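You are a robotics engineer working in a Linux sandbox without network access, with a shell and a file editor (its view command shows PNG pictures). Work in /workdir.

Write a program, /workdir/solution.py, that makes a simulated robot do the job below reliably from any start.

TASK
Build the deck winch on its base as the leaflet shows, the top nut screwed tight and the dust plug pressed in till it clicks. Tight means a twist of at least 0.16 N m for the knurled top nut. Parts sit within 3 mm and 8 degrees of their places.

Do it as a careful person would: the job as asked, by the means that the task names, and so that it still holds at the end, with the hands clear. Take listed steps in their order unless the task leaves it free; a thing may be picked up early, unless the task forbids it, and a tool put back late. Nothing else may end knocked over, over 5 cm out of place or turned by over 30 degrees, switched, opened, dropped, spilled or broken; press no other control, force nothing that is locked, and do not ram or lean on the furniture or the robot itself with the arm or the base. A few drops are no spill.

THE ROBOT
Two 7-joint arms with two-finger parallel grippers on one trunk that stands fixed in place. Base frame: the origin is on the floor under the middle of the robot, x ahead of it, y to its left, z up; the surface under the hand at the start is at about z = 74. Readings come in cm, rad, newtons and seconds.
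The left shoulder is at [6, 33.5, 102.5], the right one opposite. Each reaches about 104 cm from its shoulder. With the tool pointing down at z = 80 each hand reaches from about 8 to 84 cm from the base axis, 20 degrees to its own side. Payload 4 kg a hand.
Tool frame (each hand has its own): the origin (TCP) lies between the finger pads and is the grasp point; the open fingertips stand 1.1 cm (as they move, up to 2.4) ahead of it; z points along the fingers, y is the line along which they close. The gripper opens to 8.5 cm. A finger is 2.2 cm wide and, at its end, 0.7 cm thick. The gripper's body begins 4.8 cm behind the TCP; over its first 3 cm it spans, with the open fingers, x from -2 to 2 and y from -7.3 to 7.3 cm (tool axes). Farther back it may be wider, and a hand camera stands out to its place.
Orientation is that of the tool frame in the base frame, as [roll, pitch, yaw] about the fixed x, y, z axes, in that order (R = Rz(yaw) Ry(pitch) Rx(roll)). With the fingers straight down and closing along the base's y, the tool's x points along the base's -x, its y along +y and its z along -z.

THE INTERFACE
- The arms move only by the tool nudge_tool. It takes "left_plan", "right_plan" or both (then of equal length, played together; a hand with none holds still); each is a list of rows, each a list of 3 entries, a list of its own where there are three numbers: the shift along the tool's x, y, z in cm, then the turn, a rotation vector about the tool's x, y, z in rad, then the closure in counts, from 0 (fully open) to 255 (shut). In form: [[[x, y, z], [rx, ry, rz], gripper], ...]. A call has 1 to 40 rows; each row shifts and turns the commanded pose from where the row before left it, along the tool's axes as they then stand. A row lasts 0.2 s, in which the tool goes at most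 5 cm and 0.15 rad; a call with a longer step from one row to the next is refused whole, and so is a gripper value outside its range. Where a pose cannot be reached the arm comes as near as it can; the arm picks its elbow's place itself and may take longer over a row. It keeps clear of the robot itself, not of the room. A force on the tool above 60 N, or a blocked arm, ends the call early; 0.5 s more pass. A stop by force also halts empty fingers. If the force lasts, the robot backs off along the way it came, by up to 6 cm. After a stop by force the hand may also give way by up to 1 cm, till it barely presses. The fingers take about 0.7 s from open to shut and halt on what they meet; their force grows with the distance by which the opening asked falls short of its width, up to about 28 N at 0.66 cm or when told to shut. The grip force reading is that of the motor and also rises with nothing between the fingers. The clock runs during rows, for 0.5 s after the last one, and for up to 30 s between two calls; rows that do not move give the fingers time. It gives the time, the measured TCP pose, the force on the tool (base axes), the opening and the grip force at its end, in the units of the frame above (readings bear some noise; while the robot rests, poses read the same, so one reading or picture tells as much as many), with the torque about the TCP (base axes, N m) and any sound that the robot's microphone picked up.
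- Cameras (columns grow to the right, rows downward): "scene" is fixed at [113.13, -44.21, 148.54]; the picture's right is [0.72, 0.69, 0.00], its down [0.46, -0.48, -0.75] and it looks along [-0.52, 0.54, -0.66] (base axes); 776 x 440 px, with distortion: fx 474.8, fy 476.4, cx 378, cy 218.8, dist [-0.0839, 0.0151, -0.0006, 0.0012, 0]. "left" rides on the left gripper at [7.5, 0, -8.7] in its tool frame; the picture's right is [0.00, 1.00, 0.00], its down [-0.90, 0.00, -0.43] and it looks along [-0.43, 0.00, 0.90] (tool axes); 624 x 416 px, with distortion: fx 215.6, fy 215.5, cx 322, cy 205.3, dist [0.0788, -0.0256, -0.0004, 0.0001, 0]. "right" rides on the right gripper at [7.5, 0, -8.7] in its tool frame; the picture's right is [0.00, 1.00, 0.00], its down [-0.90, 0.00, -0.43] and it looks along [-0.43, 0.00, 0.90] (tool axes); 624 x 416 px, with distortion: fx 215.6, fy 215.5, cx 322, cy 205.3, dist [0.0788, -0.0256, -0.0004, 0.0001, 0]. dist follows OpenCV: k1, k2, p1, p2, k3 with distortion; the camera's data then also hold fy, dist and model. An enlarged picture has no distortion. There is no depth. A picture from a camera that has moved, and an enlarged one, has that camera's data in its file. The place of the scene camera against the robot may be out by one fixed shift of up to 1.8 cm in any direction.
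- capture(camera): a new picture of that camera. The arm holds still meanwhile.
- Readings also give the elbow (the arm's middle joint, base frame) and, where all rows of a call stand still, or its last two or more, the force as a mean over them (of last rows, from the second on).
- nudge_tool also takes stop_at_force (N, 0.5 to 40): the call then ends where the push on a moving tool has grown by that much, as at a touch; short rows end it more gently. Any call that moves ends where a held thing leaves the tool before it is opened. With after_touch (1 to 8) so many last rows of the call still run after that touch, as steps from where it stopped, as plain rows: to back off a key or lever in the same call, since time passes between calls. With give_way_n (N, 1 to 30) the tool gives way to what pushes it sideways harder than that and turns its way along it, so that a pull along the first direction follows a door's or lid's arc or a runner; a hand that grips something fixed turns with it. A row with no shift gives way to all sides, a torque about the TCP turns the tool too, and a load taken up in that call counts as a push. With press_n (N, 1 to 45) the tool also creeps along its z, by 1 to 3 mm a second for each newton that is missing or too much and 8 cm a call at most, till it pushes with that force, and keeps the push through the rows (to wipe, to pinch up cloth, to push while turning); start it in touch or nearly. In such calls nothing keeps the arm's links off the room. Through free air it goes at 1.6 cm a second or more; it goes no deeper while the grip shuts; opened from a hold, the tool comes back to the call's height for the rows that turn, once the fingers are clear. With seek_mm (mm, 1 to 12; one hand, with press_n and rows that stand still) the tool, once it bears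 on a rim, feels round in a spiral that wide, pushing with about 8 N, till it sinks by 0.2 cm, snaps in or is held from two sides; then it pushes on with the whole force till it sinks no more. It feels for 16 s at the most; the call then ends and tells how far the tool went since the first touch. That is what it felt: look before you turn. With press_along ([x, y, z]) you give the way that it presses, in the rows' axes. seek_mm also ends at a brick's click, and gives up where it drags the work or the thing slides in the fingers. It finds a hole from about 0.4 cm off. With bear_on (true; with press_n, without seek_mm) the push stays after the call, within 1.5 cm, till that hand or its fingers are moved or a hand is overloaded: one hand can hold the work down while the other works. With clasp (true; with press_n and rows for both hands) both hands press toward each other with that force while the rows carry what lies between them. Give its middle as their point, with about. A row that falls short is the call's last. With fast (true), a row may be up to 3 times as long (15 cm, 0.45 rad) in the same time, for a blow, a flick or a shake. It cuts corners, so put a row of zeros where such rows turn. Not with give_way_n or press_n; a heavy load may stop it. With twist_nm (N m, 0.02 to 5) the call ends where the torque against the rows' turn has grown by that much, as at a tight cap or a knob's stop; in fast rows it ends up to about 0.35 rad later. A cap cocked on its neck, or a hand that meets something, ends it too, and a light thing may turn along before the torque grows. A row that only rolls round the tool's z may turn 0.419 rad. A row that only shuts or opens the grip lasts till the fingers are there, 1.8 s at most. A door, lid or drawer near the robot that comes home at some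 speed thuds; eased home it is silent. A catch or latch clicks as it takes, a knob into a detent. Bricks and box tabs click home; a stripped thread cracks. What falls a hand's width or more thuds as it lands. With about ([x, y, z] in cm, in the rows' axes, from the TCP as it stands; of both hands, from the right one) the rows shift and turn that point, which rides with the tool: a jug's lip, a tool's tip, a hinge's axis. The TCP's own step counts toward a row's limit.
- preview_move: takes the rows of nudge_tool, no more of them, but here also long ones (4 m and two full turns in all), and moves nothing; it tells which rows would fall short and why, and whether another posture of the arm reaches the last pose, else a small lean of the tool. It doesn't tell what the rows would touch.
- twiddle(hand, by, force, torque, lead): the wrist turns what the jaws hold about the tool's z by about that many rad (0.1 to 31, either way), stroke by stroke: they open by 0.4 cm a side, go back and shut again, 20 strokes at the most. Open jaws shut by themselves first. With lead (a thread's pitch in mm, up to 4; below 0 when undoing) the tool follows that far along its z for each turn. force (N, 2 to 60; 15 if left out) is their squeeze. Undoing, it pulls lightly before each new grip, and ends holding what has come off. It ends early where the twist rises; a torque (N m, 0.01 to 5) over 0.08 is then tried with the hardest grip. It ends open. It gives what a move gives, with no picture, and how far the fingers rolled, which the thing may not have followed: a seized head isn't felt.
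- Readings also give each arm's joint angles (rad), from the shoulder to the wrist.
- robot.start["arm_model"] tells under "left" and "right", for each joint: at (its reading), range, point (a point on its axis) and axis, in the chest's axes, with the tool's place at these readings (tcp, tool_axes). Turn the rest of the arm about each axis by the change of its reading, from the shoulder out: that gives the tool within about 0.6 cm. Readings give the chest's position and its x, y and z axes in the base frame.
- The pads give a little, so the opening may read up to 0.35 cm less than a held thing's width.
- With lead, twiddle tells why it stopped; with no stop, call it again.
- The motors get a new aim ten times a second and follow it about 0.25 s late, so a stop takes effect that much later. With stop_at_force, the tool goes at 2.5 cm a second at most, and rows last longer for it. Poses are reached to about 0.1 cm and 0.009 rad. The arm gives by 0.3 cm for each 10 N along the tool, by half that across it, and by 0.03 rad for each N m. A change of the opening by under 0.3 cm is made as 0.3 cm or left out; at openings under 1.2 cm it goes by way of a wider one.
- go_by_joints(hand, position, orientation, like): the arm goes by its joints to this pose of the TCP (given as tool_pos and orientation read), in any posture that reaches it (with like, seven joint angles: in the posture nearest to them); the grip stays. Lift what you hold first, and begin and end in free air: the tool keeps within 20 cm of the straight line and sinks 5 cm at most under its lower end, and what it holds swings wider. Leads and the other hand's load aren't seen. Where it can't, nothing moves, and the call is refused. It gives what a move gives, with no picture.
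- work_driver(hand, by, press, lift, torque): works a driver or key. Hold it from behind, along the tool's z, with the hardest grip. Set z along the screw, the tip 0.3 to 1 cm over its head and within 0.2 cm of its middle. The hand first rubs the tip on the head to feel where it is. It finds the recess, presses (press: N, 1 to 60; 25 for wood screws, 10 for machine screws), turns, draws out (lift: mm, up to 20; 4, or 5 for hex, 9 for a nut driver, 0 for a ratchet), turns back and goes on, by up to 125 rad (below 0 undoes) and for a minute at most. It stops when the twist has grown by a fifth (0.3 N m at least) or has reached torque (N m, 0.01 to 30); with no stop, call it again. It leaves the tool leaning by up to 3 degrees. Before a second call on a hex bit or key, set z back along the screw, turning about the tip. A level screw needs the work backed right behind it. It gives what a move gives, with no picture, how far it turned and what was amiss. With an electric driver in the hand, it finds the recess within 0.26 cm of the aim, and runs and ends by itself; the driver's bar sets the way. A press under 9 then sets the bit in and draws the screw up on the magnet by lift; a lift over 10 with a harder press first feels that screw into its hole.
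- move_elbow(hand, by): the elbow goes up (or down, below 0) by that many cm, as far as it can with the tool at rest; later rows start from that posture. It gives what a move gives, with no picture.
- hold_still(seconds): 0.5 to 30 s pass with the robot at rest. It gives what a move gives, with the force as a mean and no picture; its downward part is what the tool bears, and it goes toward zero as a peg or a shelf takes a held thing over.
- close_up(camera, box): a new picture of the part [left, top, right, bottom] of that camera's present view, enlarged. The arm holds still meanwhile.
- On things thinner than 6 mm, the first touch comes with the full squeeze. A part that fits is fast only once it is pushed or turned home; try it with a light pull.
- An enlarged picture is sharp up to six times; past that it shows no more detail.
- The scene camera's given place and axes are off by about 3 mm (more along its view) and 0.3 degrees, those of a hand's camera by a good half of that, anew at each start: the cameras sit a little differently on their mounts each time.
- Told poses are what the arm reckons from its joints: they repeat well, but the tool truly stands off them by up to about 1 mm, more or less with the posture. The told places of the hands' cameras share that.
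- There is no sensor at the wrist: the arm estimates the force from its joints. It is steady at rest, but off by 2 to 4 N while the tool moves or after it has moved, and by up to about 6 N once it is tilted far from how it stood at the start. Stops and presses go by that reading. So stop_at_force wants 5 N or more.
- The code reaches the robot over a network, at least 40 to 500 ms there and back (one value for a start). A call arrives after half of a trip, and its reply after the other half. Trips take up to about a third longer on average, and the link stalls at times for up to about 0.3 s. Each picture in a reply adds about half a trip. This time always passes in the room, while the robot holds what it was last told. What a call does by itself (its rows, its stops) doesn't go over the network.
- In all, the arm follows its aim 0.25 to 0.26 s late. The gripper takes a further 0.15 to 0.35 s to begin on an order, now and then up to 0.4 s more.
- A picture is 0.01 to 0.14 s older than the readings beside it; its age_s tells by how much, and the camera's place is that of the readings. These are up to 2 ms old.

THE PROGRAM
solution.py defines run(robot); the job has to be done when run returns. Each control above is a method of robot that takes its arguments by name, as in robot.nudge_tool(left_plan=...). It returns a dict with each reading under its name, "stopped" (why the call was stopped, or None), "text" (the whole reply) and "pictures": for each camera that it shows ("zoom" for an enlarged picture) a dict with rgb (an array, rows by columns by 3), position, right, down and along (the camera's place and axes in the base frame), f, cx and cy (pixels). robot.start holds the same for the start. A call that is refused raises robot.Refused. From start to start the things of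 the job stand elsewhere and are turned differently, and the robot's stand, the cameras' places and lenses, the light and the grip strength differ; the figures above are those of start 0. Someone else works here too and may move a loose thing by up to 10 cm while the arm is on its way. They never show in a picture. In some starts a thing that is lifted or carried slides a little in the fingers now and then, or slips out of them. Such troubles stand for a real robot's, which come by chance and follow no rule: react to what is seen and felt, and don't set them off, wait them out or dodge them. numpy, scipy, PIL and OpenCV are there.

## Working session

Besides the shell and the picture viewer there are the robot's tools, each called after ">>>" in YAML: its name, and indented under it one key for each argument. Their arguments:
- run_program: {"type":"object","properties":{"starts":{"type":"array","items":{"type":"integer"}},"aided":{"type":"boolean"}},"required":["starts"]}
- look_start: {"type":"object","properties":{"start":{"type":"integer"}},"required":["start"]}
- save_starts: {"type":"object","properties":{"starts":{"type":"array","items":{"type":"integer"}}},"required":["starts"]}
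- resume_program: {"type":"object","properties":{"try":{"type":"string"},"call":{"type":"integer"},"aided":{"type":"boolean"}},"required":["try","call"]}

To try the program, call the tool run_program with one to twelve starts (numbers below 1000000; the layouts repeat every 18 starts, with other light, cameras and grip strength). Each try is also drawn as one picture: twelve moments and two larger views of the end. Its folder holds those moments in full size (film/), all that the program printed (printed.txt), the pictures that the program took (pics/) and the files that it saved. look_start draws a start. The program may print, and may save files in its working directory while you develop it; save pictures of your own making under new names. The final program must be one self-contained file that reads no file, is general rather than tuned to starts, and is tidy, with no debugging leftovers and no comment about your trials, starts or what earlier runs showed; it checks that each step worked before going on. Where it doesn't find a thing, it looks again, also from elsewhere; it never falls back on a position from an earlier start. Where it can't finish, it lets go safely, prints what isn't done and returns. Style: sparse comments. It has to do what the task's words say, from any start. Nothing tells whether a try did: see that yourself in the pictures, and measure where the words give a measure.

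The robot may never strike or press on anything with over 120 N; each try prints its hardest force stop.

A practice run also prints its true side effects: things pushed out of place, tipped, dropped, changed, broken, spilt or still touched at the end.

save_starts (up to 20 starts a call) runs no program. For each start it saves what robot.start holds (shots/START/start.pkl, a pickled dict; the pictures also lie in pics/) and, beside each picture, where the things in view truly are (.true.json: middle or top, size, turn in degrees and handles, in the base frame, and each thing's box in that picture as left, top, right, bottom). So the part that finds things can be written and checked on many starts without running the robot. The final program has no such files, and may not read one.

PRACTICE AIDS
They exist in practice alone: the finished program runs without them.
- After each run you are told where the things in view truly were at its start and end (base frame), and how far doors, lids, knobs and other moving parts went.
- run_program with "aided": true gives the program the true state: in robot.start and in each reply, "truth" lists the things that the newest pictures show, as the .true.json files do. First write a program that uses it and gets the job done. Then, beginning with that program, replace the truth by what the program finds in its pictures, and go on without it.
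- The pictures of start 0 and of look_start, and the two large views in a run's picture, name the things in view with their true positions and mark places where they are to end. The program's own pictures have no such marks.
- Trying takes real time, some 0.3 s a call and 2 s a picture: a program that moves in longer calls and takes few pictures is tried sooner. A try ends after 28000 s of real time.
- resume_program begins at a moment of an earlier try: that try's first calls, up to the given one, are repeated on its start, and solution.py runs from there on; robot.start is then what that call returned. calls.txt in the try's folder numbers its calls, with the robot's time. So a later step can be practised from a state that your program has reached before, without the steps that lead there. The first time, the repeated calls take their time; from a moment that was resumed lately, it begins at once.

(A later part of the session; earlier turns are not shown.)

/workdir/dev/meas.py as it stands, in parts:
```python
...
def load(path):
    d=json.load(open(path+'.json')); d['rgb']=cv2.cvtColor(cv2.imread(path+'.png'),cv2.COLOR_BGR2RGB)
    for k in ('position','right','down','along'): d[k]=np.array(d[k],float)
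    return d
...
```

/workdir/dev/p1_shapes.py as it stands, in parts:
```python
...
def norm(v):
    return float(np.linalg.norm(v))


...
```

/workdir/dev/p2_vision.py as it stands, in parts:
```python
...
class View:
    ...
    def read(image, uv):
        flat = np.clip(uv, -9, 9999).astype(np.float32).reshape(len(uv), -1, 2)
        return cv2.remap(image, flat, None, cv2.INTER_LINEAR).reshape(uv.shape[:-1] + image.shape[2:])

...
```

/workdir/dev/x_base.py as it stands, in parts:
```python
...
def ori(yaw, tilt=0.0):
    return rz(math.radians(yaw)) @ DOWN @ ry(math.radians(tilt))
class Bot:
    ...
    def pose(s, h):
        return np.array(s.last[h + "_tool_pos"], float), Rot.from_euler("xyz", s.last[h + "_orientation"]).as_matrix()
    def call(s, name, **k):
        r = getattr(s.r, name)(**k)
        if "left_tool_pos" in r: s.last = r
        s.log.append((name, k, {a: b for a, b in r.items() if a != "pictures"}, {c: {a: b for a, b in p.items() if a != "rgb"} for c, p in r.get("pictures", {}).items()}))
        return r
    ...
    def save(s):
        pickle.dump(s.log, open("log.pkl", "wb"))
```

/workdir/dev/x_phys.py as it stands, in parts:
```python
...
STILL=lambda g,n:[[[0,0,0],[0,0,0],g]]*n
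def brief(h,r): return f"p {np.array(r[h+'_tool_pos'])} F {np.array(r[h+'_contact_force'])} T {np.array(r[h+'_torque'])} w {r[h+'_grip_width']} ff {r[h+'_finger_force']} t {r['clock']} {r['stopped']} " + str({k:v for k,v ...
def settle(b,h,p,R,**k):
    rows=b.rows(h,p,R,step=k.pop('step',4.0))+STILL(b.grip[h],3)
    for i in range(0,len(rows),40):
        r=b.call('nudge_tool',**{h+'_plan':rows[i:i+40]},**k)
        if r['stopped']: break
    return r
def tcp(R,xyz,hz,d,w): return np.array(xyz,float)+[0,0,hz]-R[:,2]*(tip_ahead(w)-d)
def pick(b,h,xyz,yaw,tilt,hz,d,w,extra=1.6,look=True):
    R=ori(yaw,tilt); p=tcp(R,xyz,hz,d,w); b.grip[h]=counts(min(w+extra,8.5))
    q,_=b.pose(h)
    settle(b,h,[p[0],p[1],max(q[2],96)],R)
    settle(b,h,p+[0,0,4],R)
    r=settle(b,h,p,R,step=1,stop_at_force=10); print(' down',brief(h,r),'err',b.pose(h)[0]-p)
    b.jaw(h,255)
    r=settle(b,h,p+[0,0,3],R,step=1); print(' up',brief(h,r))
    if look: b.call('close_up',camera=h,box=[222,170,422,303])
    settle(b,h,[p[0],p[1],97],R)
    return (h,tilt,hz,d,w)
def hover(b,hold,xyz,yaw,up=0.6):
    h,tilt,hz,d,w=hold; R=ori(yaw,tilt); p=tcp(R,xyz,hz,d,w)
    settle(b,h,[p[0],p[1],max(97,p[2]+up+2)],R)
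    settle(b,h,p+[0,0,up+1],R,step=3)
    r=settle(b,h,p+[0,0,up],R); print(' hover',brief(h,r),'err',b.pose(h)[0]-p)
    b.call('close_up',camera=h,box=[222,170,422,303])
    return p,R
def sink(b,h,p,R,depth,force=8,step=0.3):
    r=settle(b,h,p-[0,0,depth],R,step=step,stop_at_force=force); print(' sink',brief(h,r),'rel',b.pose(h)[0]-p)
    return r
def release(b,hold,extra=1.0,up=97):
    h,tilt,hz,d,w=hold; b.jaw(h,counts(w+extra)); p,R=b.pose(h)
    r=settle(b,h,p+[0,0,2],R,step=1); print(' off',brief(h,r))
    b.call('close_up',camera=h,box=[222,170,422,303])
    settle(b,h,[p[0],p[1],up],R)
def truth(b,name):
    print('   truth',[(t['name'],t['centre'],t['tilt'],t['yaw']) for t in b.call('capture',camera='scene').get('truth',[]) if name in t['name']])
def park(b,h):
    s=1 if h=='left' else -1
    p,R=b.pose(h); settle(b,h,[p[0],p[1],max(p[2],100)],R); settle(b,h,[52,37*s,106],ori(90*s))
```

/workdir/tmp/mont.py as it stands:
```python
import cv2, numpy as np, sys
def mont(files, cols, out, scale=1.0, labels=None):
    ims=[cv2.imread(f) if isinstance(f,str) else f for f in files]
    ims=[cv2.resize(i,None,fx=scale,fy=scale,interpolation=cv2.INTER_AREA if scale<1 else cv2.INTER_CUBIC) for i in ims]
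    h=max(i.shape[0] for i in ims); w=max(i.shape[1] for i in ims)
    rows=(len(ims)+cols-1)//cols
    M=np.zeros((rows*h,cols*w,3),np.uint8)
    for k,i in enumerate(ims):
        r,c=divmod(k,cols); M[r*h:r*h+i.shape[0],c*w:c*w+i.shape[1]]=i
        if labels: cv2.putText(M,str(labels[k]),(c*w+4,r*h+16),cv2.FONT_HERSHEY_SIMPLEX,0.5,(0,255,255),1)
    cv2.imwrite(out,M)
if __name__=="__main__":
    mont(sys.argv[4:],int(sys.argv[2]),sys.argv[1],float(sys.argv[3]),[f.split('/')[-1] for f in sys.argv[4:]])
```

View /workdir/tmp/a.png

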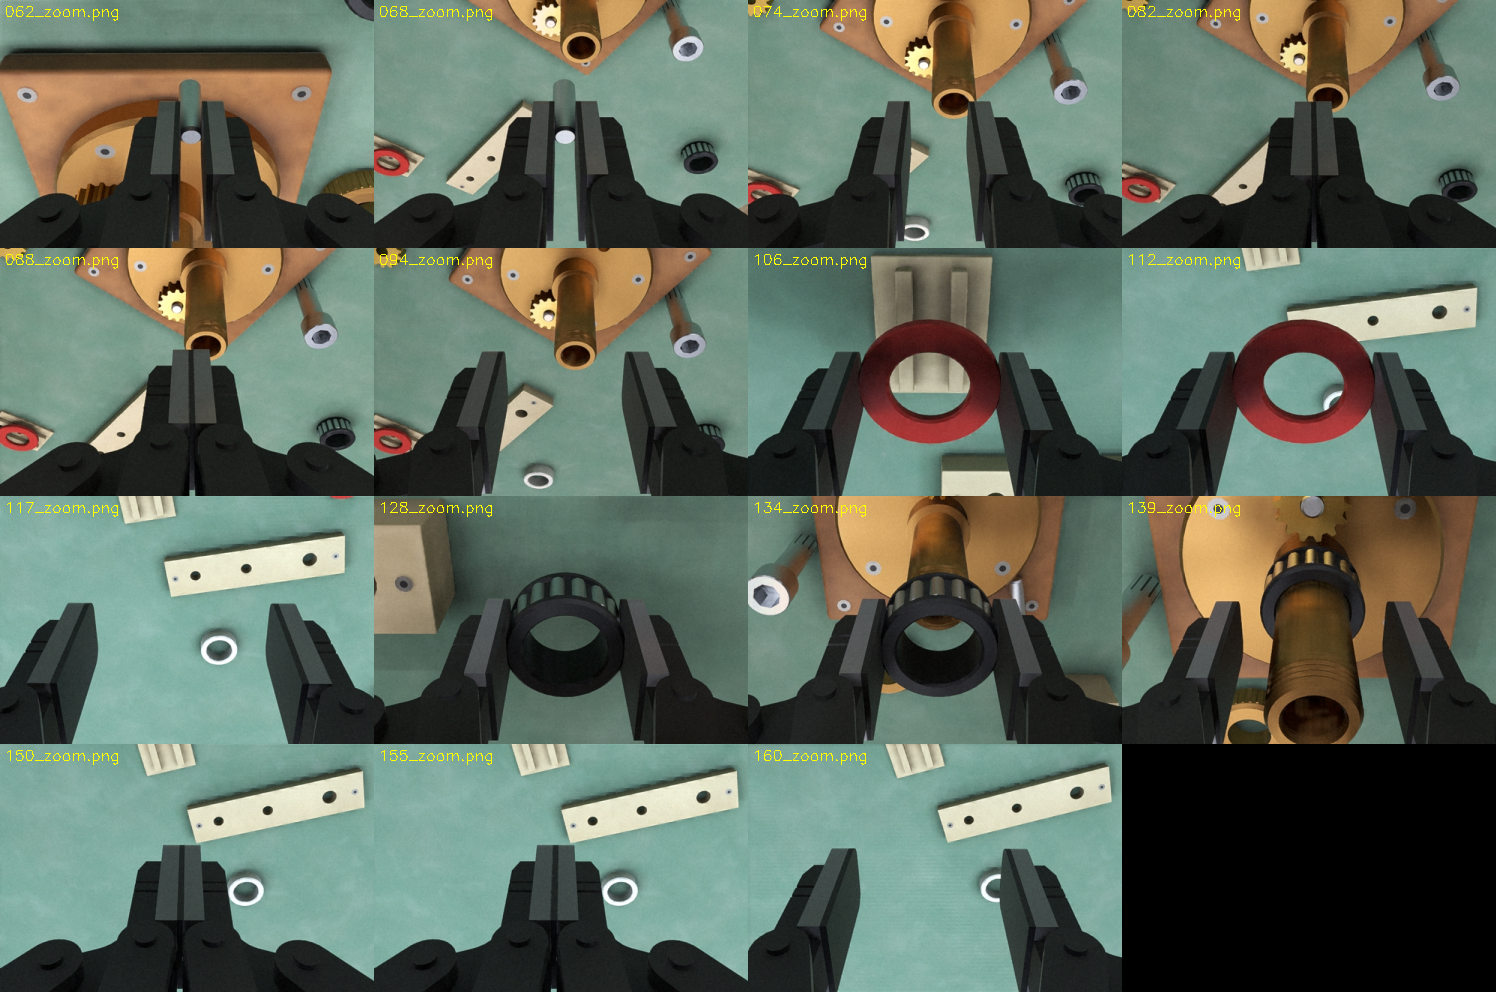

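```bash
cd /workdir && python3 - <<'EOF'
s=open('dev/x_phys.py').read()
s=s.replace('''def settle(b,h,p,R,**k):
    rows=b.rows(h,p,R,step=k.pop('step',4.0))+STILL(b.grip[h],3)
''','''class O:
    def __init__(s,yaw,tilt=0): s.yaw,s.tilt=yaw,tilt; s.R=ori0(yaw,tilt)
    def __getitem__(s,i): return s.R[i]
ori0=ori; ori=O
def now(b,h):
    p,R=b.pose(h); yaw=math.degrees(math.atan2(-R[0,1],R[1,1])); j=b.last[h+'_joint angles']
    guess=150-math.degrees(j[6]) if h=='left' else -150+math.degrees(j[6])*SG
    yaw+=360*round((YAW[h]-yaw)/360)
    return O(yaw,math.degrees(math.asin(R[2,0])))
SG=1; YAW={'left':0,'right':0}
def yrows(b,h,p,o,step):
    p0,R0=b.pose(h); o0=now(b,h); p=np.array(p,float); YAW[h]=o.yaw
    n=max(1,math.ceil(max(np.linalg.norm(p-p0)/step,math.hypot(o.yaw-o0.yaw,o.tilt-o0.tilt)/7.5))); out=[]
    for i in range(1,n+1):
        R=ori0(o0.yaw+(o.yaw-o0.yaw)*i/n,o0.tilt+(o.tilt-o0.tilt)*i/n)
        out.append([list(map(float,R0.T@(p-p0)/n)),list(map(float,Rot.from_matrix(R0.T@R).as_rotvec())),b.grip[h]]); R0=R
    return out
def settle(b,h,p,R,**k):
    if not isinstance(R,O): R=now(b,h)
    rows=yrows(b,h,p,R,k.pop('step',4.0))+STILL(b.grip[h],3)
''')
s=s.replace("        if r['stopped']: break\n","        if r['stopped']: break\n        if any('out of reach' in a for a in r): print(brief(h,r)); b.save(); raise SystemError('reach')\n")
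s=s.replace("'stopped','truth'))","'stopped','truth','left joints allow','right joints allow'))")
open('dev/x_phys.py','w').write(s)
EOF
cat dev/x_base.py dev/x_phys.py - > solution.py <<'EOF'
def run(robot):
    b=Bot(robot); YAW.update(left=90,right=-270)
    print(b.last['right_joint angles'])
    park(b,'right'); print(b.last['right_joint angles'])
    H=pick(b,'left',[60.4,13.0,74],0,-12,2.35,0.45,0.8)
    p,R=hover(b,H,[68,15.1,76.8],270)
    sink(b,'left',p,R,1.5); release(b,H); truth(b,'pin')
    H=pick(b,'left',[56.1,4.2,74],180,-12,0.8,0.45,2.8)
    p,R=hover(b,H,[68,15.1,76.8],270,up=2.0)
    sink(b,'left',p,R,0.3); release(b,H); truth(b,'gear')
    park(b,'left')
    H=pick(b,'right',[66,-18,74.8],0,0,0.2,0.45,4.4)
    p,R=hover(b,H,[68,12,78.3],-90,up=7.2)
    sink(b,'right',p,R,0.3,step=.5); release(b,H); truth(b,'washer')
    park(b,'right')
    H=pick(b,'left',[56.8,20.1,74],180,0,0.9,0.6,3.6)
    p,R=hover(b,H,[68,12,78.7],90,up=6.8)
    sink(b,'left',p,R,0.3,step=.5); release(b,H); truth(b,'roller')
    park(b,'left')
    H=pick(b,'right',[82.9,-14,74],-180,20,0.8,0.45,3.5)
    p,R=hover(b,H,[68,12,80.5],-150,up=5)
    sink(b,'right',p,R,0.3,step=.5); release(b,H); truth(b,'spacer')
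    park(b,'right')
    b.save()
EOF
```

```text
(no output)
```

>>> resume_program:
  try: "009_start0"
  call: 39
  aided: true

```text
start 0: the program crashed; ended at 72 s after 1 calls; force stops 0; side effects: none; picture: runs/011_start0/film.png
truly, at the start (base frame, cm): gear pin middle [60.4, 13.0, 75.2], turned 134.0 degrees; winch gear middle [56.1, 4.2, 74.6], turned 3.0 degrees; roller bearing middle [92.2, 3.6, 74.9], turned 159.0 degrees; gear pin middle [65.9, -9.6, 75.2], turned -78.0 degrees; winch gear middle [60.9, -10.7, 74.6], turned 66.0 degrees; roller bearing middle [56.8, 20.1, 74.9], turned -126.0 degrees; thrust washer middle [66.0, -18.0, 75.0], turned 90.0 degrees; bearing spacer middle [82.9, -14.0, 74.6], turned 80.0 degrees; winch drum middle [59.7, 45.2, 77.5], turned -123.0 degrees; drive shaft middle [76.1, 14.3, 77.2], turned 97.0 degrees; knurled top nut middle [71.4, 23.0, 74.7], turned 117.0 degrees; dust plug middle [53.4, -0.5, 74.9], turned -100.0 degrees; winch leaflet middle [34.4, 7.4, 87.3], turned 83.0 degrees; glove box middle [29.0, -38.0, 77.0], turned 93.0 degrees
truly, at the end (base frame, cm): gear pin middle [60.4, 13.0, 75.2], turned 134.0 degrees; winch gear middle [56.1, 4.2, 74.6], turned 3.0 degrees; roller bearing middle [92.2, 3.6, 74.9], turned 159.0 degrees; gear pin middle [68.0, 8.9, 77.0], turned -168.0 degrees; winch gear middle [68.0, 8.9, 77.3], turned 66.0 degrees; roller bearing middle [56.8, 20.1, 74.9], turned -126.0 degrees; thrust washer middle [66.0, -18.0, 75.0], turned 90.0 degrees; bearing spacer middle [82.9, -14.0, 74.6], turned 80.0 degrees; winch drum middle [59.7, 45.2, 77.5], turned -123.0 degrees; drive shaft middle [76.1, 14.3, 77.2], turned 97.0 degrees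; knurled top nut middle [71.4, 23.0, 74.7], turned 117.0 degrees; dust plug middle [53.4, -0.5, 74.9], turned -100.0 degrees; winch leaflet middle [34.4, 7.4, 87.3], turned 83.0 degrees
[0.532, 1.262, 0.944, 0.028, -1.122, 1.742, -2.124]
p [67.54  8.37 94.2 ] F [0.2 0.6 1.1] T [-0.02  0.06 -0.05] w 8.53 ff 0.0 t 71.7 None {'right hand out of reach, approached as far as the arm can': 'row 1 (row 1: joint 4 at its end (1 is at the shoulder); short by 2.3 cm and 0.017 rad)'}
Traceback (most recent call last):
  File "solution.py", line 125, in run
    park(b,'right'); print(b.last['right_joint angles'])
    ~~~~^^^^^^^^^^^
  File "solution.py", line 121, in park
    p,R=b.pose(h); settle(b,h,[p[0],p[1],max(p[2],100)],R); settle(b,h,[52,37*s,106],ori(90*s))
                   ~~~~~~^^^^^^^^^^^^^^^^^^^^^^^^^^^^^^^^^
  File "solution.py", line 88, in settle
    if any('out of reach' in a for a in r): print(brief(h,r)); b.save(); raise SystemError('reach')
                                                                         ^^^^^^^^^^^^^^^^^^^^^^^^^^
SystemError: reach
```

```bash
cd /workdir && d=$(ls -d runs/* | tail -1); echo $d; cut -c1-200 $d/printed.txt | grep -v jaw; python3 tmp/mont.py tmp/a.png 5 0.5 $d/pics/*zoom.png; tail -1 $d/calls.txt
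```

```text
runs/011_start0
[0.532, 1.262, 0.944, 0.028, -1.122, 1.742, -2.124]
p [67.54  8.37 94.2 ] F [0.2 0.6 1.1] T [-0.02  0.06 -0.05] w 8.53 ff 0.0 t 71.7 None {'right hand out of reach, approached as far as the arm can': 'row 1 (row 1: joint 4 at its end (1 is at the shoul
Traceback (most recent call last):
  File "solution.py", line 125, in run
    park(b,'right'); print(b.last['right_joint angles'])
    ~~~~^^^^^^^^^^^
  File "solution.py", line 121, in park
    p,R=b.pose(h); settle(b,h,[p[0],p[1],max(p[2],100)],R); settle(b,h,[52,37*s,106],ori(90*s))
                   ~~~~~~^^^^^^^^^^^^^^^^^^^^^^^^^^^^^^^^^
  File "solution.py", line 88, in settle
    if any('out of reach' in a for a in r): print(brief(h,r)); b.save(); raise SystemError('reach')
                                                                         ^^^^^^^^^^^^^^^^^^^^^^^^^^
SystemError: reach
40 71.7 s nudge_tool[ WARN:0@0.008] global loadsave.cpp:275 findDecoder imread_('runs/011_start0/pics/*zoom.png'): can't open/read file: check file path/integrity
Traceback (most recent call last):
  File "/workdir/tmp/mont.py", line 13, in <module>
    mont(sys.argv[4:],int(sys.argv[2]),sys.argv[1],float(sys.argv[3]),[f.split('/')[-1] for f in sys.argv[4:]])
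    ~~~~^^^^^^^^^^^^^^^^^^^^^^^^^^^^^^^^^^^^^^^^^^^^^^^^^^^^^^^^^^^^^^^^^^^^^^^^^^^^^^^^^^^^^^^^^^^^^^^^^^^^^^^
  File "/workdir/tmp/mont.py", line 4, in mont
    ims=[cv2.resize(i,None,fx=scale,fy=scale,interpolation=cv2.INTER_AREA if scale<1 else cv2.INTER_CUBIC) for i in ims]
         ~~~~~~~~~~^^^^^^^^^^^^^^^^^^^^^^^^^^^^^^^^^^^^^^^^^^^^^^^^^^^^^^^^^^^^^^^^^^^^^^^^^^^^^^^^^^^^^^^
cv2.error: OpenCV(4.12.0) /io/opencv/modules/imgproc/src/resize.cpp:4208: error: (-215:Assertion failed) !ssize.empty() in function 'resize'
```

```bash
cd /workdir && sed -i 's/max(q\[2\],96)/max(min(q[2],96),91)/; s/settle(b,h,\[p\[0\],p\[1\],97\],R)/settle(b,h,[p[0],p[1],TOP[0]],R)/; s/max(97,p\[2\]+up+2)/max(TOP[0],p[2]+up+1)/; s/up=97/up=None/; s/settle(b,h,\[p\[0\],p\[1\],up\],R)/settle(b,h,[p[0],p[1],up or TOP[0]],R)/; s/max(p\[2\],100)/max(p[2],TOP[0])/; s/^SG=1;/TOP=[89.5]; SG=1;/' dev/x_phys.py && sed -n '/^def run/,$p' solution.py > tmp/body.py && cat dev/x_base.py dev/x_phys.py tmp/body.py > solution.py
```

```text
(no output)
```

>>> resume_program:
  try: "009_start0"
  call: 35
  aided: true

```text
start 0: the program crashed; ended at 157 s after 46 calls; force stops 0; side effects: winch washer is still touched; picture: runs/012_start0/film.png
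truly, at the start (base frame, cm): gear pin middle [60.4, 13.0, 75.2], turned 134.0 degrees; winch gear middle [56.1, 4.2, 74.6], turned 3.0 degrees; roller bearing middle [92.2, 3.6, 74.9], turned 159.0 degrees; gear pin middle [65.9, -9.6, 75.2], turned -78.0 degrees; winch gear middle [60.9, -10.7, 74.6], turned 66.0 degrees; roller bearing middle [56.8, 20.1, 74.9], turned -126.0 degrees; thrust washer middle [66.0, -18.0, 75.0], turned 90.0 degrees; bearing spacer middle [82.9, -14.0, 74.6], turned 80.0 degrees; winch drum middle [59.7, 45.2, 77.5], turned -123.0 degrees; drive shaft middle [76.1, 14.3, 77.2], turned 97.0 degrees; knurled top nut middle [71.4, 23.0, 74.7], turned 117.0 degrees; dust plug middle [53.4, -0.5, 74.9], turned -100.0 degrees; winch leaflet middle [34.4, 7.4, 87.3], turned 83.0 degrees; glove box middle [29.0, -38.0, 77.0], turned 93.0 degrees
truly, at the end (base frame, cm): gear pin middle [65.9, 15.3, 77.1], turned 86.0 degrees; winch gear middle [68.0, 15.1, 77.7], turned 94.0 degrees; roller bearing middle [92.2, 3.6, 74.9], turned 159.0 degrees; gear pin middle [68.0, 8.9, 77.0], turned -168.0 degrees; winch gear middle [68.0, 8.9, 77.3], turned 66.0 degrees; roller bearing middle [56.8, 20.1, 74.9], turned -126.0 degrees; thrust washer middle [67.3, 3.8, 87.6], turned 25.0 degrees; bearing spacer middle [82.9, -14.0, 74.6], turned 80.0 degrees; winch drum middle [59.7, 45.2, 77.5], turned -123.0 degrees; drive shaft middle [76.1, 14.3, 77.2], turned 97.0 degrees; knurled top nut middle [71.4, 23.0, 74.7], turned 117.0 degrees; dust plug middle [53.4, -0.5, 74.9], turned -100.0 degrees; winch leaflet middle [34.4, 7.4, 87.3], turned 83.0 degrees
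8.06 15.5  83.01] F [-1.5  0.5 -0.9] T [-0.17 -0.17  0.02] w 1.8 ff 0.0 t 102.7 None {}
   truth [('gear pin', [66.0, 15.4, 77.1], 90, 85.0), ('gear pin', [68.0, 8.9, 77.0], 0, -168.0)]
 down p [56.47  4.23 76.74] F [-0.3  1.4  2. ] T [-0.13 -0.13  0.11] w 4.39 ff 0.0 t 112.8 None {} err [-0.033  0.03   0.043]
jaw left 255 2.81 27.9 t 114.7 F [-0.2, 2.6, 1.9]
 up p [56.49  4.16 79.67] F [-1.   1.  -0.8] T [-0.2  -0.11  0.03] w 2.81 ff 27.8 t 116.5 None {}
 hover p [68.02 15.52 81.48] F [-1.5  0.3  0.1] T [-0.17 -0.11  0.12] w 2.81 ff 27.8 t 125.1 None {} err [0.02  0.017 1.983]
 sink p [68.1  15.42 80.2 ] F [-1.2  0.1  0.6] T [-0.05 -0.13  0.02] w 2.81 ff 27.8 t 127.5 stopped in row 8 (left hand): the force on the tool changed by as much as was asked; the commanded pose now lies on the row's line, as far along as the tool got {} rel [ 0.1   -0.083  0.703]
jaw left 141 3.82 0.0 t 128.7 F [-0.3, 1.1, 1.3]
 off p [68.01 15.6  82.23] F [-2.1 -0.4 -1.9] T [-0.01 -0.23 -0.01] w 3.82 ff 0.1 t 130.3 None {}
   truth [('gear pin', [65.9, 15.3, 77.1], 90, 86.0), ('winch gear', [68.0, 15.1, 77.7], 22, 94.0), ('gear pin', [68.0, 8.9, 77.0], 0, -168.0), ('winch gear', [68.0, 8.9, 77.3], 0, 66.0)]
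 down p [ 66.02 -18.02  76.74] F [1.  0.  1.5] T [0.04 0.06 0.06] w 6.01 ff 0.0 t 148.2 None {} err [ 0.02  -0.02  -0.023]
jaw right 255 4.39 27.7 t 150.1 F [1.0, -0.1, 1.5]
 up p [ 66.01 -18.01  79.77] F [0.8 0.7 0.9] T [-0.12  0.11 -0.14] w 4.39 ff 27.4 t 152.1 None {}
p [67.29  3.82 89.38] F [0.1 0.9 1.2] T [-0.01  0.03  0.04] w 4.39 ff 27.4 t 157.0 None {'right hand out of reach, approached as far as the arm can': 'row 10 (row 10: joint 4 at its end (1 is at the shoulder); short by 1.3 cm and 0.052 rad)'}
Traceback (most recent call last):
  File "solution.py", line 134, in run
    p,R=hover(b,H,[68,12,78.3],-90,up=7.2)
        ~~~~~^^^^^^^^^^^^^^^^^^^^^^^^^^^^^
  File "solution.py", line 104, in hover
    settle(b,h,[p[0],p[1],max(TOP[0],p[2]+up+1)],R)
    ~~~~~~^^^^^^^^^^^^^^^^^^^^^^^^^^^^^^^^^^^^^^^^^
  File "solution.py", line 88, in settle
    if any('out of reach' in a for a in r): print(brief(h,r)); b.save(); raise SystemError('reach')
                                                                         ^^^^^^^^^^^^^^^^^^^^^^^^^^
SystemError: reach
```

```bash
cd /workdir && d=$(ls -d runs/* | tail -1); echo $d; cut -c1-200 $d/printed.txt | grep -v jaw; python3 tmp/mont.py tmp/a.png 5 0.5 $d/pics/*zoom.png; tail -1 $d/calls.txt
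```

```text
runs/012_start0
[0.682, 1.302, 0.913, 0.485, -1.075, 1.464, -1.861]
[0.346, 0.41, 0.674, 1.367, -0.251, 1.454, 1.887]
 down p [60.01 12.94 78.34] F [-0.7 -0.7  1.4] T [ 0.05  0.02 -0.04] w 2.41 ff 0.1 t 82.5 None {} err [ 0.025 -0.06   0.036]
 up p [59.98 12.96 81.25] F [ 0.3  0.3 -2.1] T [-0.11  0.1  -0.1 ] w 0.79 ff 28.0 t 85.7 None {}
 hover p [68.03 15.53 81.7 ] F [-1.5  1.1  0.7] T [-0.3  -0.11 -0.01] w 0.0 ff 22.1 t 98.3 None {} err [0.03  0.015 0.596]
 sink p [68.02 15.42 81.08] F [-0.3  1.5  1.3] T [-0.3   0.05  0.05] w 0.0 ff 21.7 t 99.9 stopped in row 4 (left hand): the force on the tool changed by as much as was asked; the commanded pose now li
 off p [68.06 15.5  83.01] F [-1.5  0.5 -0.9] T [-0.17 -0.17  0.02] w 1.8 ff 0.0 t 102.7 None {}
   truth [('gear pin', [66.0, 15.4, 77.1], 90, 85.0), ('gear pin', [68.0, 8.9, 77.0], 0, -168.0)]
 down p [56.47  4.23 76.74] F [-0.3  1.4  2. ] T [-0.13 -0.13  0.11] w 4.39 ff 0.0 t 112.8 None {} err [-0.033  0.03   0.043]
 up p [56.49  4.16 79.67] F [-1.   1.  -0.8] T [-0.2  -0.11  0.03] w 2.81 ff 27.8 t 116.5 None {}
 hover p [68.02 15.52 81.48] F [-1.5  0.3  0.1] T [-0.17 -0.11  0.12] w 2.81 ff 27.8 t 125.1 None {} err [0.02  0.017 1.983]
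 sink p [68.1  15.42 80.2 ] F [-1.2  0.1  0.6] T [-0.05 -0.13  0.02] w 2.81 ff 27.8 t 127.5 stopped in row 8 (left hand): the force on the tool changed by as much as was asked; the commanded pose now 
 off p [68.01 15.6  82.23] F [-2.1 -0.4 -1.9] T [-0.01 -0.23 -0.01] w 3.82 ff 0.1 t 130.3 None {}
   truth [('gear pin', [65.9, 15.3, 77.1], 90, 86.0), ('winch gear', [68.0, 15.1, 77.7], 22, 94.0), ('gear pin', [68.0, 8.9, 77.0], 0, -168.0), ('winch gear', [68.0, 8.9, 77.3], 0, 66.0)]
 down p [ 66.02 -18.02  76.74] F [1.  0.  1.5] T [0.04 0.06 0.06] w 6.01 ff 0.0 t 148.2 None {} err [ 0.02  -0.02  -0.023]
 up p [ 66.01 -18.01  79.77] F [0.8 0.7 0.9] T [-0.12  0.11 -0.14] w 4.39 ff 27.4 t 152.1 None {}
p [67.29  3.82 89.38] F [0.1 0.9 1.2] T [-0.01  0.03  0.04] w 4.39 ff 27.4 t 157.0 None {'right hand out of reach, approached as far as the arm can': 'row 10 (row 10: joint 4 at its end (1 is at the s
Traceback (most recent call last):
  File "solution.py", line 134, in run
    p,R=hover(b,H,[68,12,78.3],-90,up=7.2)
        ~~~~~^^^^^^^^^^^^^^^^^^^^^^^^^^^^^
  File "solution.py", line 104, in hover
    settle(b,h,[p[0],p[1],max(TOP[0],p[2]+up+1)],R)
    ~~~~~~^^^^^^^^^^^^^^^^^^^^^^^^^^^^^^^^^^^^^^^^^
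  File "solution.py", line 88, in settle
    if any('out of reach' in a for a in r): print(brief(h,r)); b.save(); raise SystemError('reach')
                                                                         ^^^^^^^^^^^^^^^^^^^^^^^^^^
SystemError: reach
81 157.0 s nudge_tool
```

```bash
cd /workdir && python3 - <<'EOF'
import pickle
log=pickle.load(open('runs/012_start0/log.pkl','rb'))
for i,(n,k,r,p) in enumerate(log[:20]):
    if 'clock' in r: print(i,n,r['clock'],r.get('left_tool_pos'),r.get('left_grip_width'),r['stopped'],[ (a,b) for a,b in r.items() if not a.startswith(('left','right','chest','clock','text','stopped','truth'))])
EOF
```

```text
0 nudge_tool 67.8 [52.02, 37.04, 106.04] 8.53 None []
1 nudge_tool 74.0 [52.02, 37.03, 106.04] 8.53 None []
2 nudge_tool 77.8 [60.01, 12.9, 96.08] 2.41 None []
3 nudge_tool 79.7 [59.99, 13.05, 82.28] 2.41 None []
4 nudge_tool 82.5 [60.01, 12.94, 78.34] 2.41 None []
5 nudge_tool 83.9 [60.01, 12.94, 78.35] 0.79 None []
6 nudge_tool 85.7 [59.98, 12.96, 81.25] 0.79 None []
8 nudge_tool 87.6 [59.98, 13.02, 89.48] 0.79 None []
9 nudge_tool 95.1 [67.78, 15.54, 89.56] 0.0 stopped in row 36 (left hand): the held thing left the tool; the commanded pose is now the measured one []
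10 nudge_tool 96.9 [67.98, 15.54, 82.7] 0.0 None []
11 nudge_tool 98.3 [68.03, 15.53, 81.7] 0.0 None []
13 nudge_tool 99.9 [68.02, 15.42, 81.08] 0.0 stopped in row 4 (left hand): the force on the tool changed by as much as was asked; the commanded pose now lies on the row's line, as far along as the tool got []
14 nudge_tool 101.1 [68.02, 15.42, 81.06] 1.8 None []
15 nudge_tool 102.7 [68.06, 15.5, 83.01] 1.8 None []
17 nudge_tool 104.4 [68.0, 15.44, 89.55] 1.8 None []
19 nudge_tool 108.3 [56.44, 4.21, 90.95] 4.39 None []
```

View /workdir/tmp/a.png

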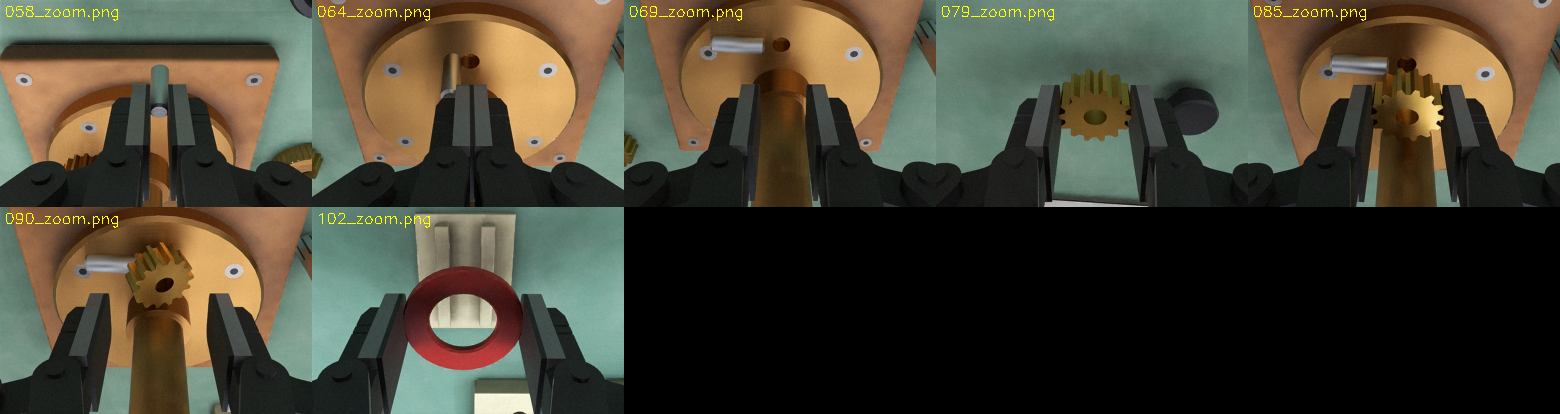

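```bash
cd /workdir
sed -i "s/        if r\['stopped'\]: break\$/        if r['stopped'] and 'left the tool' in r['stopped']: print(brief(h,r)); b.save(); raise SystemError('lost')\n        if r['stopped']: break/" dev/x_phys.py
cat dev/x_base.py dev/x_phys.py - > solution.py <<'EOF'
def run(robot):
    b=Bot(robot); YAW.update(left=90,right=-270)
    park(b,'right')
    H=pick(b,'left',[60.4,13.0,74],180,12,2.3,0.45,0.8) if 0 else pick(b,'left',[60.4,13.0,74],10,-12,2.25,0.45,0.8)
    b.call('close_up',camera='left',box=[222,170,422,303])
    settle(b,'left',[64,17,90],ori(140,-12)); b.call('close_up',camera='left',box=[222,170,422,303])
    p,R=hover(b,H,[68,15.1,76.8],270)
    sink(b,'left',p,R,1.5); release(b,H); truth(b,'pin')
    H=pick(b,'left',[56.1,4.2,74],180,-12,0.8,0.45,2.8)
    p,R=hover(b,H,[68,15.1,76.8],270,up=2.0)
    sink(b,'left',p,R,0.3); release(b,H); truth(b,'gear')
    park(b,'left')
    H=pick(b,'right',[66,-18,74.8],-180,22,0.3,0.45,4.4)
    p,R=hover(b,H,[68,12,78.3],-150,up=7.2)
    sink(b,'right',p,R,0.0,step=.5); release(b,H); truth(b,'washer')
    park(b,'right')
    H=pick(b,'left',[56.8,20.1,74],180,0,0.9,0.6,3.6)
    p,R=hover(b,H,[68,12,78.7],90,up=6.8)
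    sink(b,'left',p,R,0.3,step=.5); release(b,H); truth(b,'roller')
    park(b,'left')
    H=pick(b,'right',[82.9,-14,74],-165,25,0.85,0.45,3.5)
    p,R=hover(b,H,[68,12,80.5],-150,up=5)
    sink(b,'right',p,R,0.3,step=.5); release(b,H); truth(b,'spacer')
    park(b,'right')
    b.save()
EOF
```

```text
(no output)
```

>>> resume_program:
  try: "009_start0"
  call: 35
  aided: true

```text
start 0: the program ran to its end; ended at 241 s after 98 calls; force stops 0; side effects: none; picture: runs/013_start0/film.png
truly, at the start (base frame, cm): gear pin middle [60.4, 13.0, 75.2], turned 134.0 degrees; winch gear middle [56.1, 4.2, 74.6], turned 3.0 degrees; roller bearing middle [92.2, 3.6, 74.9], turned 159.0 degrees; gear pin middle [65.9, -9.6, 75.2], turned -78.0 degrees; winch gear middle [60.9, -10.7, 74.6], turned 66.0 degrees; roller bearing middle [56.8, 20.1, 74.9], turned -126.0 degrees; thrust washer middle [66.0, -18.0, 75.0], turned 90.0 degrees; bearing spacer middle [82.9, -14.0, 74.6], turned 80.0 degrees; winch drum middle [59.7, 45.2, 77.5], turned -123.0 degrees; drive shaft middle [76.1, 14.3, 77.2], turned 97.0 degrees; knurled top nut middle [71.4, 23.0, 74.7], turned 117.0 degrees; dust plug middle [53.4, -0.5, 74.9], turned -100.0 degrees; winch leaflet middle [34.4, 7.4, 87.3], turned 83.0 degrees; glove box middle [29.0, -38.0, 77.0], turned 93.0 degrees
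truly, at the end (base frame, cm): gear pin middle [68.0, 15.1, 77.0], turned 34.0 degrees; winch gear middle [68.1, 15.1, 77.3], turned 93.0 degrees; roller bearing middle [92.2, 3.6, 74.9], turned 159.0 degrees; gear pin middle [68.0, 8.9, 77.0], turned -168.0 degrees; winch gear middle [68.0, 8.8, 77.3], turned 66.0 degrees; roller bearing middle [49.2, 20.1, 74.9], turned -131.0 degrees; thrust washer middle [68.0, 12.1, 78.5], turned 120.0 degrees; bearing spacer middle [68.0, 12.0, 79.3], turned 96.0 degrees; winch drum middle [59.7, 45.2, 77.5], turned -123.0 degrees; drive shaft middle [76.1, 14.3, 77.2], turned 97.0 degrees; knurled top nut middle [71.4, 23.0, 74.7], turned 117.0 degrees; dust plug middle [53.4, -0.5, 74.9], turned -100.0 degrees; glove box middle [29.0, -38.0, 77.0], turned 93.0 degrees; winch leaflet middle [34.4, 7.4, 87.3], turned 83.0 degrees
0, 93.0), ('gear pin', [68.0, 8.9, 77.0], 0, -168.0), ('winch gear', [68.0, 8.9, 77.3], 0, 66.0)]
 down p [ 65.33 -17.99  76.8 ] F [0.9 0.4 0.6] T [0.14 0.22 0.07] w 6.01 ff 0.1 t 152.3 None {} err [-0.01   0.01   0.066]
jaw right 255 4.39 27.2 t 154.2 F [0.9, 0.4, 0.6]
 up p [ 65.3  -18.01  79.69] F [-0.1  0.1  0.2] T [ 0.04  0.06 -0.2 ] w 4.39 ff 27.5 t 155.9 None {}
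 hover p [67.36 11.67 87.43] F [ 2.8  3.1 -0.2] T [-0.3   0.41 -0.16] w 4.39 ff 28.0 t 163.6 None {} err [-0.068  0.     7.196]
 sink p [67.4  11.74 80.37] F [0.4 1.8 3.8] T [-0.22  0.16  0.04] w 4.39 ff 27.8 t 167.9 None {} rel [-0.028  0.07   0.136]
jaw right 93 5.36 0.1 t 169.0 F [0.5, 1.9, 3.3]
 off p [67.39 11.75 82.19] F [1.4 0.4 0.2] T [ 0.08  0.22 -0.12] w 5.4 ff 0.0 t 170.6 None {}
   truth [('thrust washer', [68.0, 12.1, 78.5], 0, 120.0)]
 down p [56.81 20.09 76.56] F [-1.4  1.5  0.3] T [-0.18 -0.14  0.  ] w 5.18 ff 0.1 t 186.3 None {} err [ 0.01  -0.01  -0.056]
jaw left 255 0.0 23.1 t 187.9 F [-1.4, 1.6, 0.3]
 up p [56.84 20.1  79.63] F [-1.6  0.7  1.5] T [-0.13 -0.19 -0.11] w 0.0 ff 22.8 t 189.9 None {}
 hover p [68.01 11.95 88.11] F [-0.2 -0.5 -0.6] T [ 0.04 -0.04 -0.1 ] w 0.0 ff 22.5 t 198.1 None {} err [ 0.01  -0.05   6.794]
 sink p [68.02 11.95 87.18] F [-2.8  2.   0. ] T [-0.36 -0.27 -0.08] w 0.0 ff 22.5 t 199.7 stopped in row 4 (left hand): the force on the tool changed by as much as was asked; the commanded pose now lies on the row's line, as far along as the tool got {} rel [ 0.02  -0.05   5.864]
jaw left 117 4.61 0.0 t 201.1 F [-1.8, -0.5, 0.4]
 off p [68.04 11.96 89.2 ] F [-2.4 -0.9 -0.6] T [ 0.04 -0.26 -0.01] w 4.61 ff 0.0 t 202.7 None {}
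   truth [('roller bearing', [92.2, 3.6, 74.9], 0, 159.0), ('roller bearing', [49.2, 20.1, 74.9], 0, -131.0)]
 down p [ 82.14 -14.27  76.56] F [2.  2.1 1.2] T [-0.16  0.25  0.03] w 5.08 ff 0.1 t 216.8 None {} err [ 0.006 -0.065  0.009]
jaw right 255 3.49 27.6 t 218.7 F [1.9, 2.0, 1.1]
 up p [ 82.14 -14.17  79.56] F [ 1.4  2.  -0.8] T [-0.22  0.17 -0.13] w 3.49 ff 27.7 t 220.4 None {}
 hover p [67.25 11.55 88.02] F [ 2.3  1.6 -0.5] T [-0.08  0.49 -0.01] w 3.49 ff 27.6 t 227.9 None {} err [-0.063 -0.053  4.969]
 sink p [67.31 11.65 82.77] F [ 1.2  2.6 -0.9] T [-0.22  0.17 -0.02] w 3.49 ff 27.8 t 231.4 None {} rel [-0.003  0.047 -0.281]
jaw right 120 4.46 0.1 t 232.5 F [1.9, 3.0, -0.6]
 off p [67.33 11.68 84.8 ] F [0.  1.5 0.8] T [-0.18  0.07 -0.15] w 4.46 ff 0.1 t 234.1 None {}
   truth [('bearing spacer', [68.0, 12.0, 79.3], 0, 96.0)]
```

```bash
cd /workdir && d=$(ls -d runs/* | tail -1); echo $d; cut -c1-220 $d/printed.txt | grep -v '^jaw\|^ up\|^ down\|^ off'; python3 tmp/mont.py tmp/a.png 5 0.5 $d/pics/*zoom.png; tail -1 $d/calls.txt
```

```text
runs/013_start0
 hover p [68.01 15.48 81.55] F [-1.1  0.   2. ] T [0.03 0.03 0.1 ] w 0.79 ff 27.4 t 100.2 None {} err [ 0.01  -0.035  0.546]
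 sink p [68.04 15.49 79.97] F [-3.7 -1.4  7.7] T [-0.16 -0.13  0.07] w 0.79 ff 27.9 t 102.9 None {} rel [ 0.04  -0.025 -1.034]
   truth [('gear pin', [68.0, 15.1, 77.0], 0, 34.0), ('gear pin', [68.0, 8.9, 77.0], 0, -168.0)]
 hover p [68.02 15.47 81.47] F [-0.2  0.8 -0.8] T [-0.23 -0.03 -0.06] w 2.81 ff 27.8 t 128.5 None {} err [ 0.02  -0.033  1.973]
 sink p [68.04 15.47 79.43] F [ 0.8 -0.4  3.6] T [ 0.04  0.08 -0.02] w 2.81 ff 28.0 t 131.4 None {} rel [ 0.04  -0.033 -0.067]
   truth [('gear pin', [68.0, 15.1, 77.0], 0, 34.0), ('winch gear', [68.1, 15.1, 77.3], 0, 93.0), ('gear pin', [68.0, 8.9, 77.0], 0, -168.0), ('winch gear', [68.0, 8.9, 77.3], 0, 66.0)]
 hover p [67.36 11.67 87.43] F [ 2.8  3.1 -0.2] T [-0.3   0.41 -0.16] w 4.39 ff 28.0 t 163.6 None {} err [-0.068  0.     7.196]
 sink p [67.4  11.74 80.37] F [0.4 1.8 3.8] T [-0.22  0.16  0.04] w 4.39 ff 27.8 t 167.9 None {} rel [-0.028  0.07   0.136]
   truth [('thrust washer', [68.0, 12.1, 78.5], 0, 120.0)]
 hover p [68.01 11.95 88.11] F [-0.2 -0.5 -0.6] T [ 0.04 -0.04 -0.1 ] w 0.0 ff 22.5 t 198.1 None {} err [ 0.01  -0.05   6.794]
 sink p [68.02 11.95 87.18] F [-2.8  2.   0. ] T [-0.36 -0.27 -0.08] w 0.0 ff 22.5 t 199.7 stopped in row 4 (left hand): the force on the tool changed by as much as was asked; the commanded pose now lies on the row's lin
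   truth [('roller bearing', [92.2, 3.6, 74.9], 0, 159.0), ('roller bearing', [49.2, 20.1, 74.9], 0, -131.0)]
 hover p [67.25 11.55 88.02] F [ 2.3  1.6 -0.5] T [-0.08  0.49 -0.01] w 3.49 ff 27.6 t 227.9 None {} err [-0.063 -0.053  4.969]
 sink p [67.31 11.65 82.77] F [ 1.2  2.6 -0.9] T [-0.22  0.17 -0.02] w 3.49 ff 27.8 t 231.4 None {} rel [-0.003  0.047 -0.281]
   truth [('bearing spacer', [68.0, 12.0, 79.3], 0, 96.0)]
133 241.3 s nudge_tool
```

```bash
cd /workdir
cat dev/x_base.py dev/x_phys.py - > solution.py <<'EOF'
def run(robot):
    b=Bot(robot); YAW.update(left=90,right=-90)
    H=pick(b,'left',[49.2,20.1,74],180,0,0.9,0.6,3.6)
    p,R=hover(b,H,[68,12,79.9],90,up=5.6)
    sink(b,'left',p,R,0.3,step=.5); release(b,H); truth(b,'roller')
    H=pick(b,'left',[92.2,3.6,74],161,41,1.1,0.5,3.6)
    p,R=hover(b,H,[68,12,81.7],161,up=3.8)
    sink(b,'left',p,R,0.3,step=.5); release(b,H); truth(b,'roller')
    TOP[0]=93.5
    H=pick(b,'left',[76.1,14.3,74],170,12,5.6,0.6,2.2)
    p,R=hover(b,H,[68,12,80.3],170,up=5.2)
    sink(b,'left',p,R,0.5,step=.5); release(b,H); truth(b,'shaft')
    TOP[0]=96
    H=pick(b,'left',[59.7,45.2,74],170,0,6.2,1.0,5.8)
    p,R=hover(b,H,[68,12,76.85],170,up=10.3)
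    sink(b,'left',p,R,0.3,step=.5); release(b,H); truth(b,'drum')
    TOP[0]=92
    H=pick(b,'left',[71.4,23,74],180,0,0.7,0.45,4.5)
    p,R=hover(b,H,[68,12,85],170,up=2.2)
    sink(b,'left',p,R,1.2,step=.3,force=6); b.call('close_up',camera='left',box=[222,170,422,303]); truth(b,'nut')
    b.save()
EOF
```

```text
(no output)
```

>>> resume_program:
  try: "013_start0"
  call: 133
  aided: true

```text
start 0: the program crashed; ended at 335 s after 58 calls; force stops 0; side effects: none; picture: runs/014_start0/film.png
truly, at the start (base frame, cm): gear pin middle [60.4, 13.0, 75.2], turned 134.0 degrees; winch gear middle [56.1, 4.2, 74.6], turned 3.0 degrees; roller bearing middle [92.2, 3.6, 74.9], turned 159.0 degrees; gear pin middle [65.9, -9.6, 75.2], turned -78.0 degrees; winch gear middle [60.9, -10.7, 74.6], turned 66.0 degrees; roller bearing middle [56.8, 20.1, 74.9], turned -126.0 degrees; thrust washer middle [66.0, -18.0, 75.0], turned 90.0 degrees; bearing spacer middle [82.9, -14.0, 74.6], turned 80.0 degrees; winch drum middle [59.7, 45.2, 77.5], turned -123.0 degrees; drive shaft middle [76.1, 14.3, 77.2], turned 97.0 degrees; knurled top nut middle [71.4, 23.0, 74.7], turned 117.0 degrees; dust plug middle [53.4, -0.5, 74.9], turned -100.0 degrees; winch leaflet middle [34.4, 7.4, 87.3], turned 83.0 degrees; glove box middle [29.0, -38.0, 77.0], turned 93.0 degrees
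truly, at the end (base frame, cm): winch gear middle [68.1, 15.1, 77.3], turned 93.0 degrees; roller bearing middle [68.0, 12.0, 82.6], turned 159.0 degrees; winch gear middle [68.0, 8.8, 77.3], turned 66.0 degrees; roller bearing middle [68.0, 12.0, 80.8], turned 139.0 degrees; thrust washer middle [68.0, 12.1, 78.5], turned 120.0 degrees; bearing spacer middle [68.0, 12.0, 79.3], turned 106.0 degrees; winch drum middle [60.0, 45.4, 77.5], turned -125.0 degrees; drive shaft middle [68.0, 12.0, 83.0], turned 97.0 degrees; knurled top nut middle [71.4, 23.0, 74.7], turned 117.0 degrees; dust plug middle [53.4, -0.5, 74.9], turned -100.0 degrees; glove box middle [29.0, -38.0, 77.0], turned 93.0 degrees; screw box middle [29.0, 64.0, 76.9], turned 84.0 degrees
7] T [-0.13 -0.48 -0.08] w 3.6 ff 28.2 t 282.1 None {}
 hover p [66.9  12.38 87.96] F [-0.3  1.1 -3. ] T [-0.41 -0.22 -0.17] w 3.6 ff 27.6 t 289.5 None {} err [ 0.026 -0.008  3.79 ]
 sink p [66.9  12.34 84.15] F [0.8 0.4 3.9] T [-0.3   0.17 -0.23] w 3.6 ff 27.9 t 292.6 None {} rel [ 0.026 -0.048 -0.02 ]
jaw left 117 4.61 0.2 t 294.2 F [1.5, 0.4, -0.3]
 off p [66.83 12.4  85.87] F [ 0.9 -0.6 -1.3] T [-0.08  0.06 -0.13] w 4.61 ff 0.0 t 295.8 None {}
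   truth [('roller bearing', [68.0, 12.0, 82.6], 0, 159.0), ('roller bearing', [68.0, 12.0, 80.8], 0, 139.0)]
 down p [75.72 14.38 81.4 ] F [-1.1 -0.3 -1.6] T [-0.07 -0.12  0.12] w 3.82 ff 0.0 t 304.2 None {} err [-0.006  0.014  0.015]
jaw left 255 2.12 28.3 t 305.4 F [-1.4, 1.6, -1.0]
 up p [75.74 14.37 84.4 ] F [ 0.2 -0.2 -1.5] T [-0.1   0.04  0.04] w 2.12 ff 27.8 t 307.2 None {}
 hover p [67.6  12.11 92.87] F [-1.3 -0.3 -1. ] T [-0.04 -0.09  0.  ] w 2.12 ff 28.1 t 313.6 None {} err [-0.026  0.044  5.185]
 sink p [67.62 12.11 87.23] F [ 0.5 -0.4 -0.8] T [-0.13 -0.11 -0.02] w 2.12 ff 28.1 t 317.3 None {} rel [-0.006  0.044 -0.455]
jaw left 159 3.17 0.1 t 318.5 F [0.0, -0.3, -0.3]
 off p [67.55 12.23 89.22] F [-0.2 -0.5 -3. ] T [ 0.05 -0.11 -0.06] w 3.17 ff 0.1 t 320.1 None {}
   truth [('drive shaft', [68.0, 12.0, 83.0], 0, 97.0)]
 down p [59.74 45.2  81.15] F [0.4 1.2 0.9] T [-0.14  0.1   0.09] w 7.42 ff 0.0 t 329.5 None {} err [ 0.04   0.    -0.005]
jaw left 255 5.76 27.6 t 331.3 F [-0.3, 0.7, 0.0]
 up p [59.63 45.25 84.11] F [-1.3  0.1 -4.7] T [-0.05 -0.11  0.02] w 5.76 ff 27.8 t 333.1 None {}
p [59.73 45.26 96.03] F [-1.1  0.7  0.5] T [-0.2  -0.13  0.11] w 0.0 ff 22.1 t 334.6 stopped in row 4 (left hand): the held thing left the tool; the commanded pose is now the measured one {}
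Traceback (most recent call last):
  File "solution.py", line 136, in run
    H=pick(b,'left',[59.7,45.2,74],170,0,6.2,1.0,5.8)
  File "solution.py", line 101, in pick
    settle(b,h,[p[0],p[1],TOP[0]],R)
    ~~~~~~^^^^^^^^^^^^^^^^^^^^^^^^^^
  File "solution.py", line 87, in settle
    if r['stopped'] and 'left the tool' in r['stopped']: print(brief(h,r)); b.save(); raise SystemError('lost')
                                                                                      ^^^^^^^^^^^^^^^^^^^^^^^^^
SystemError: lost
```

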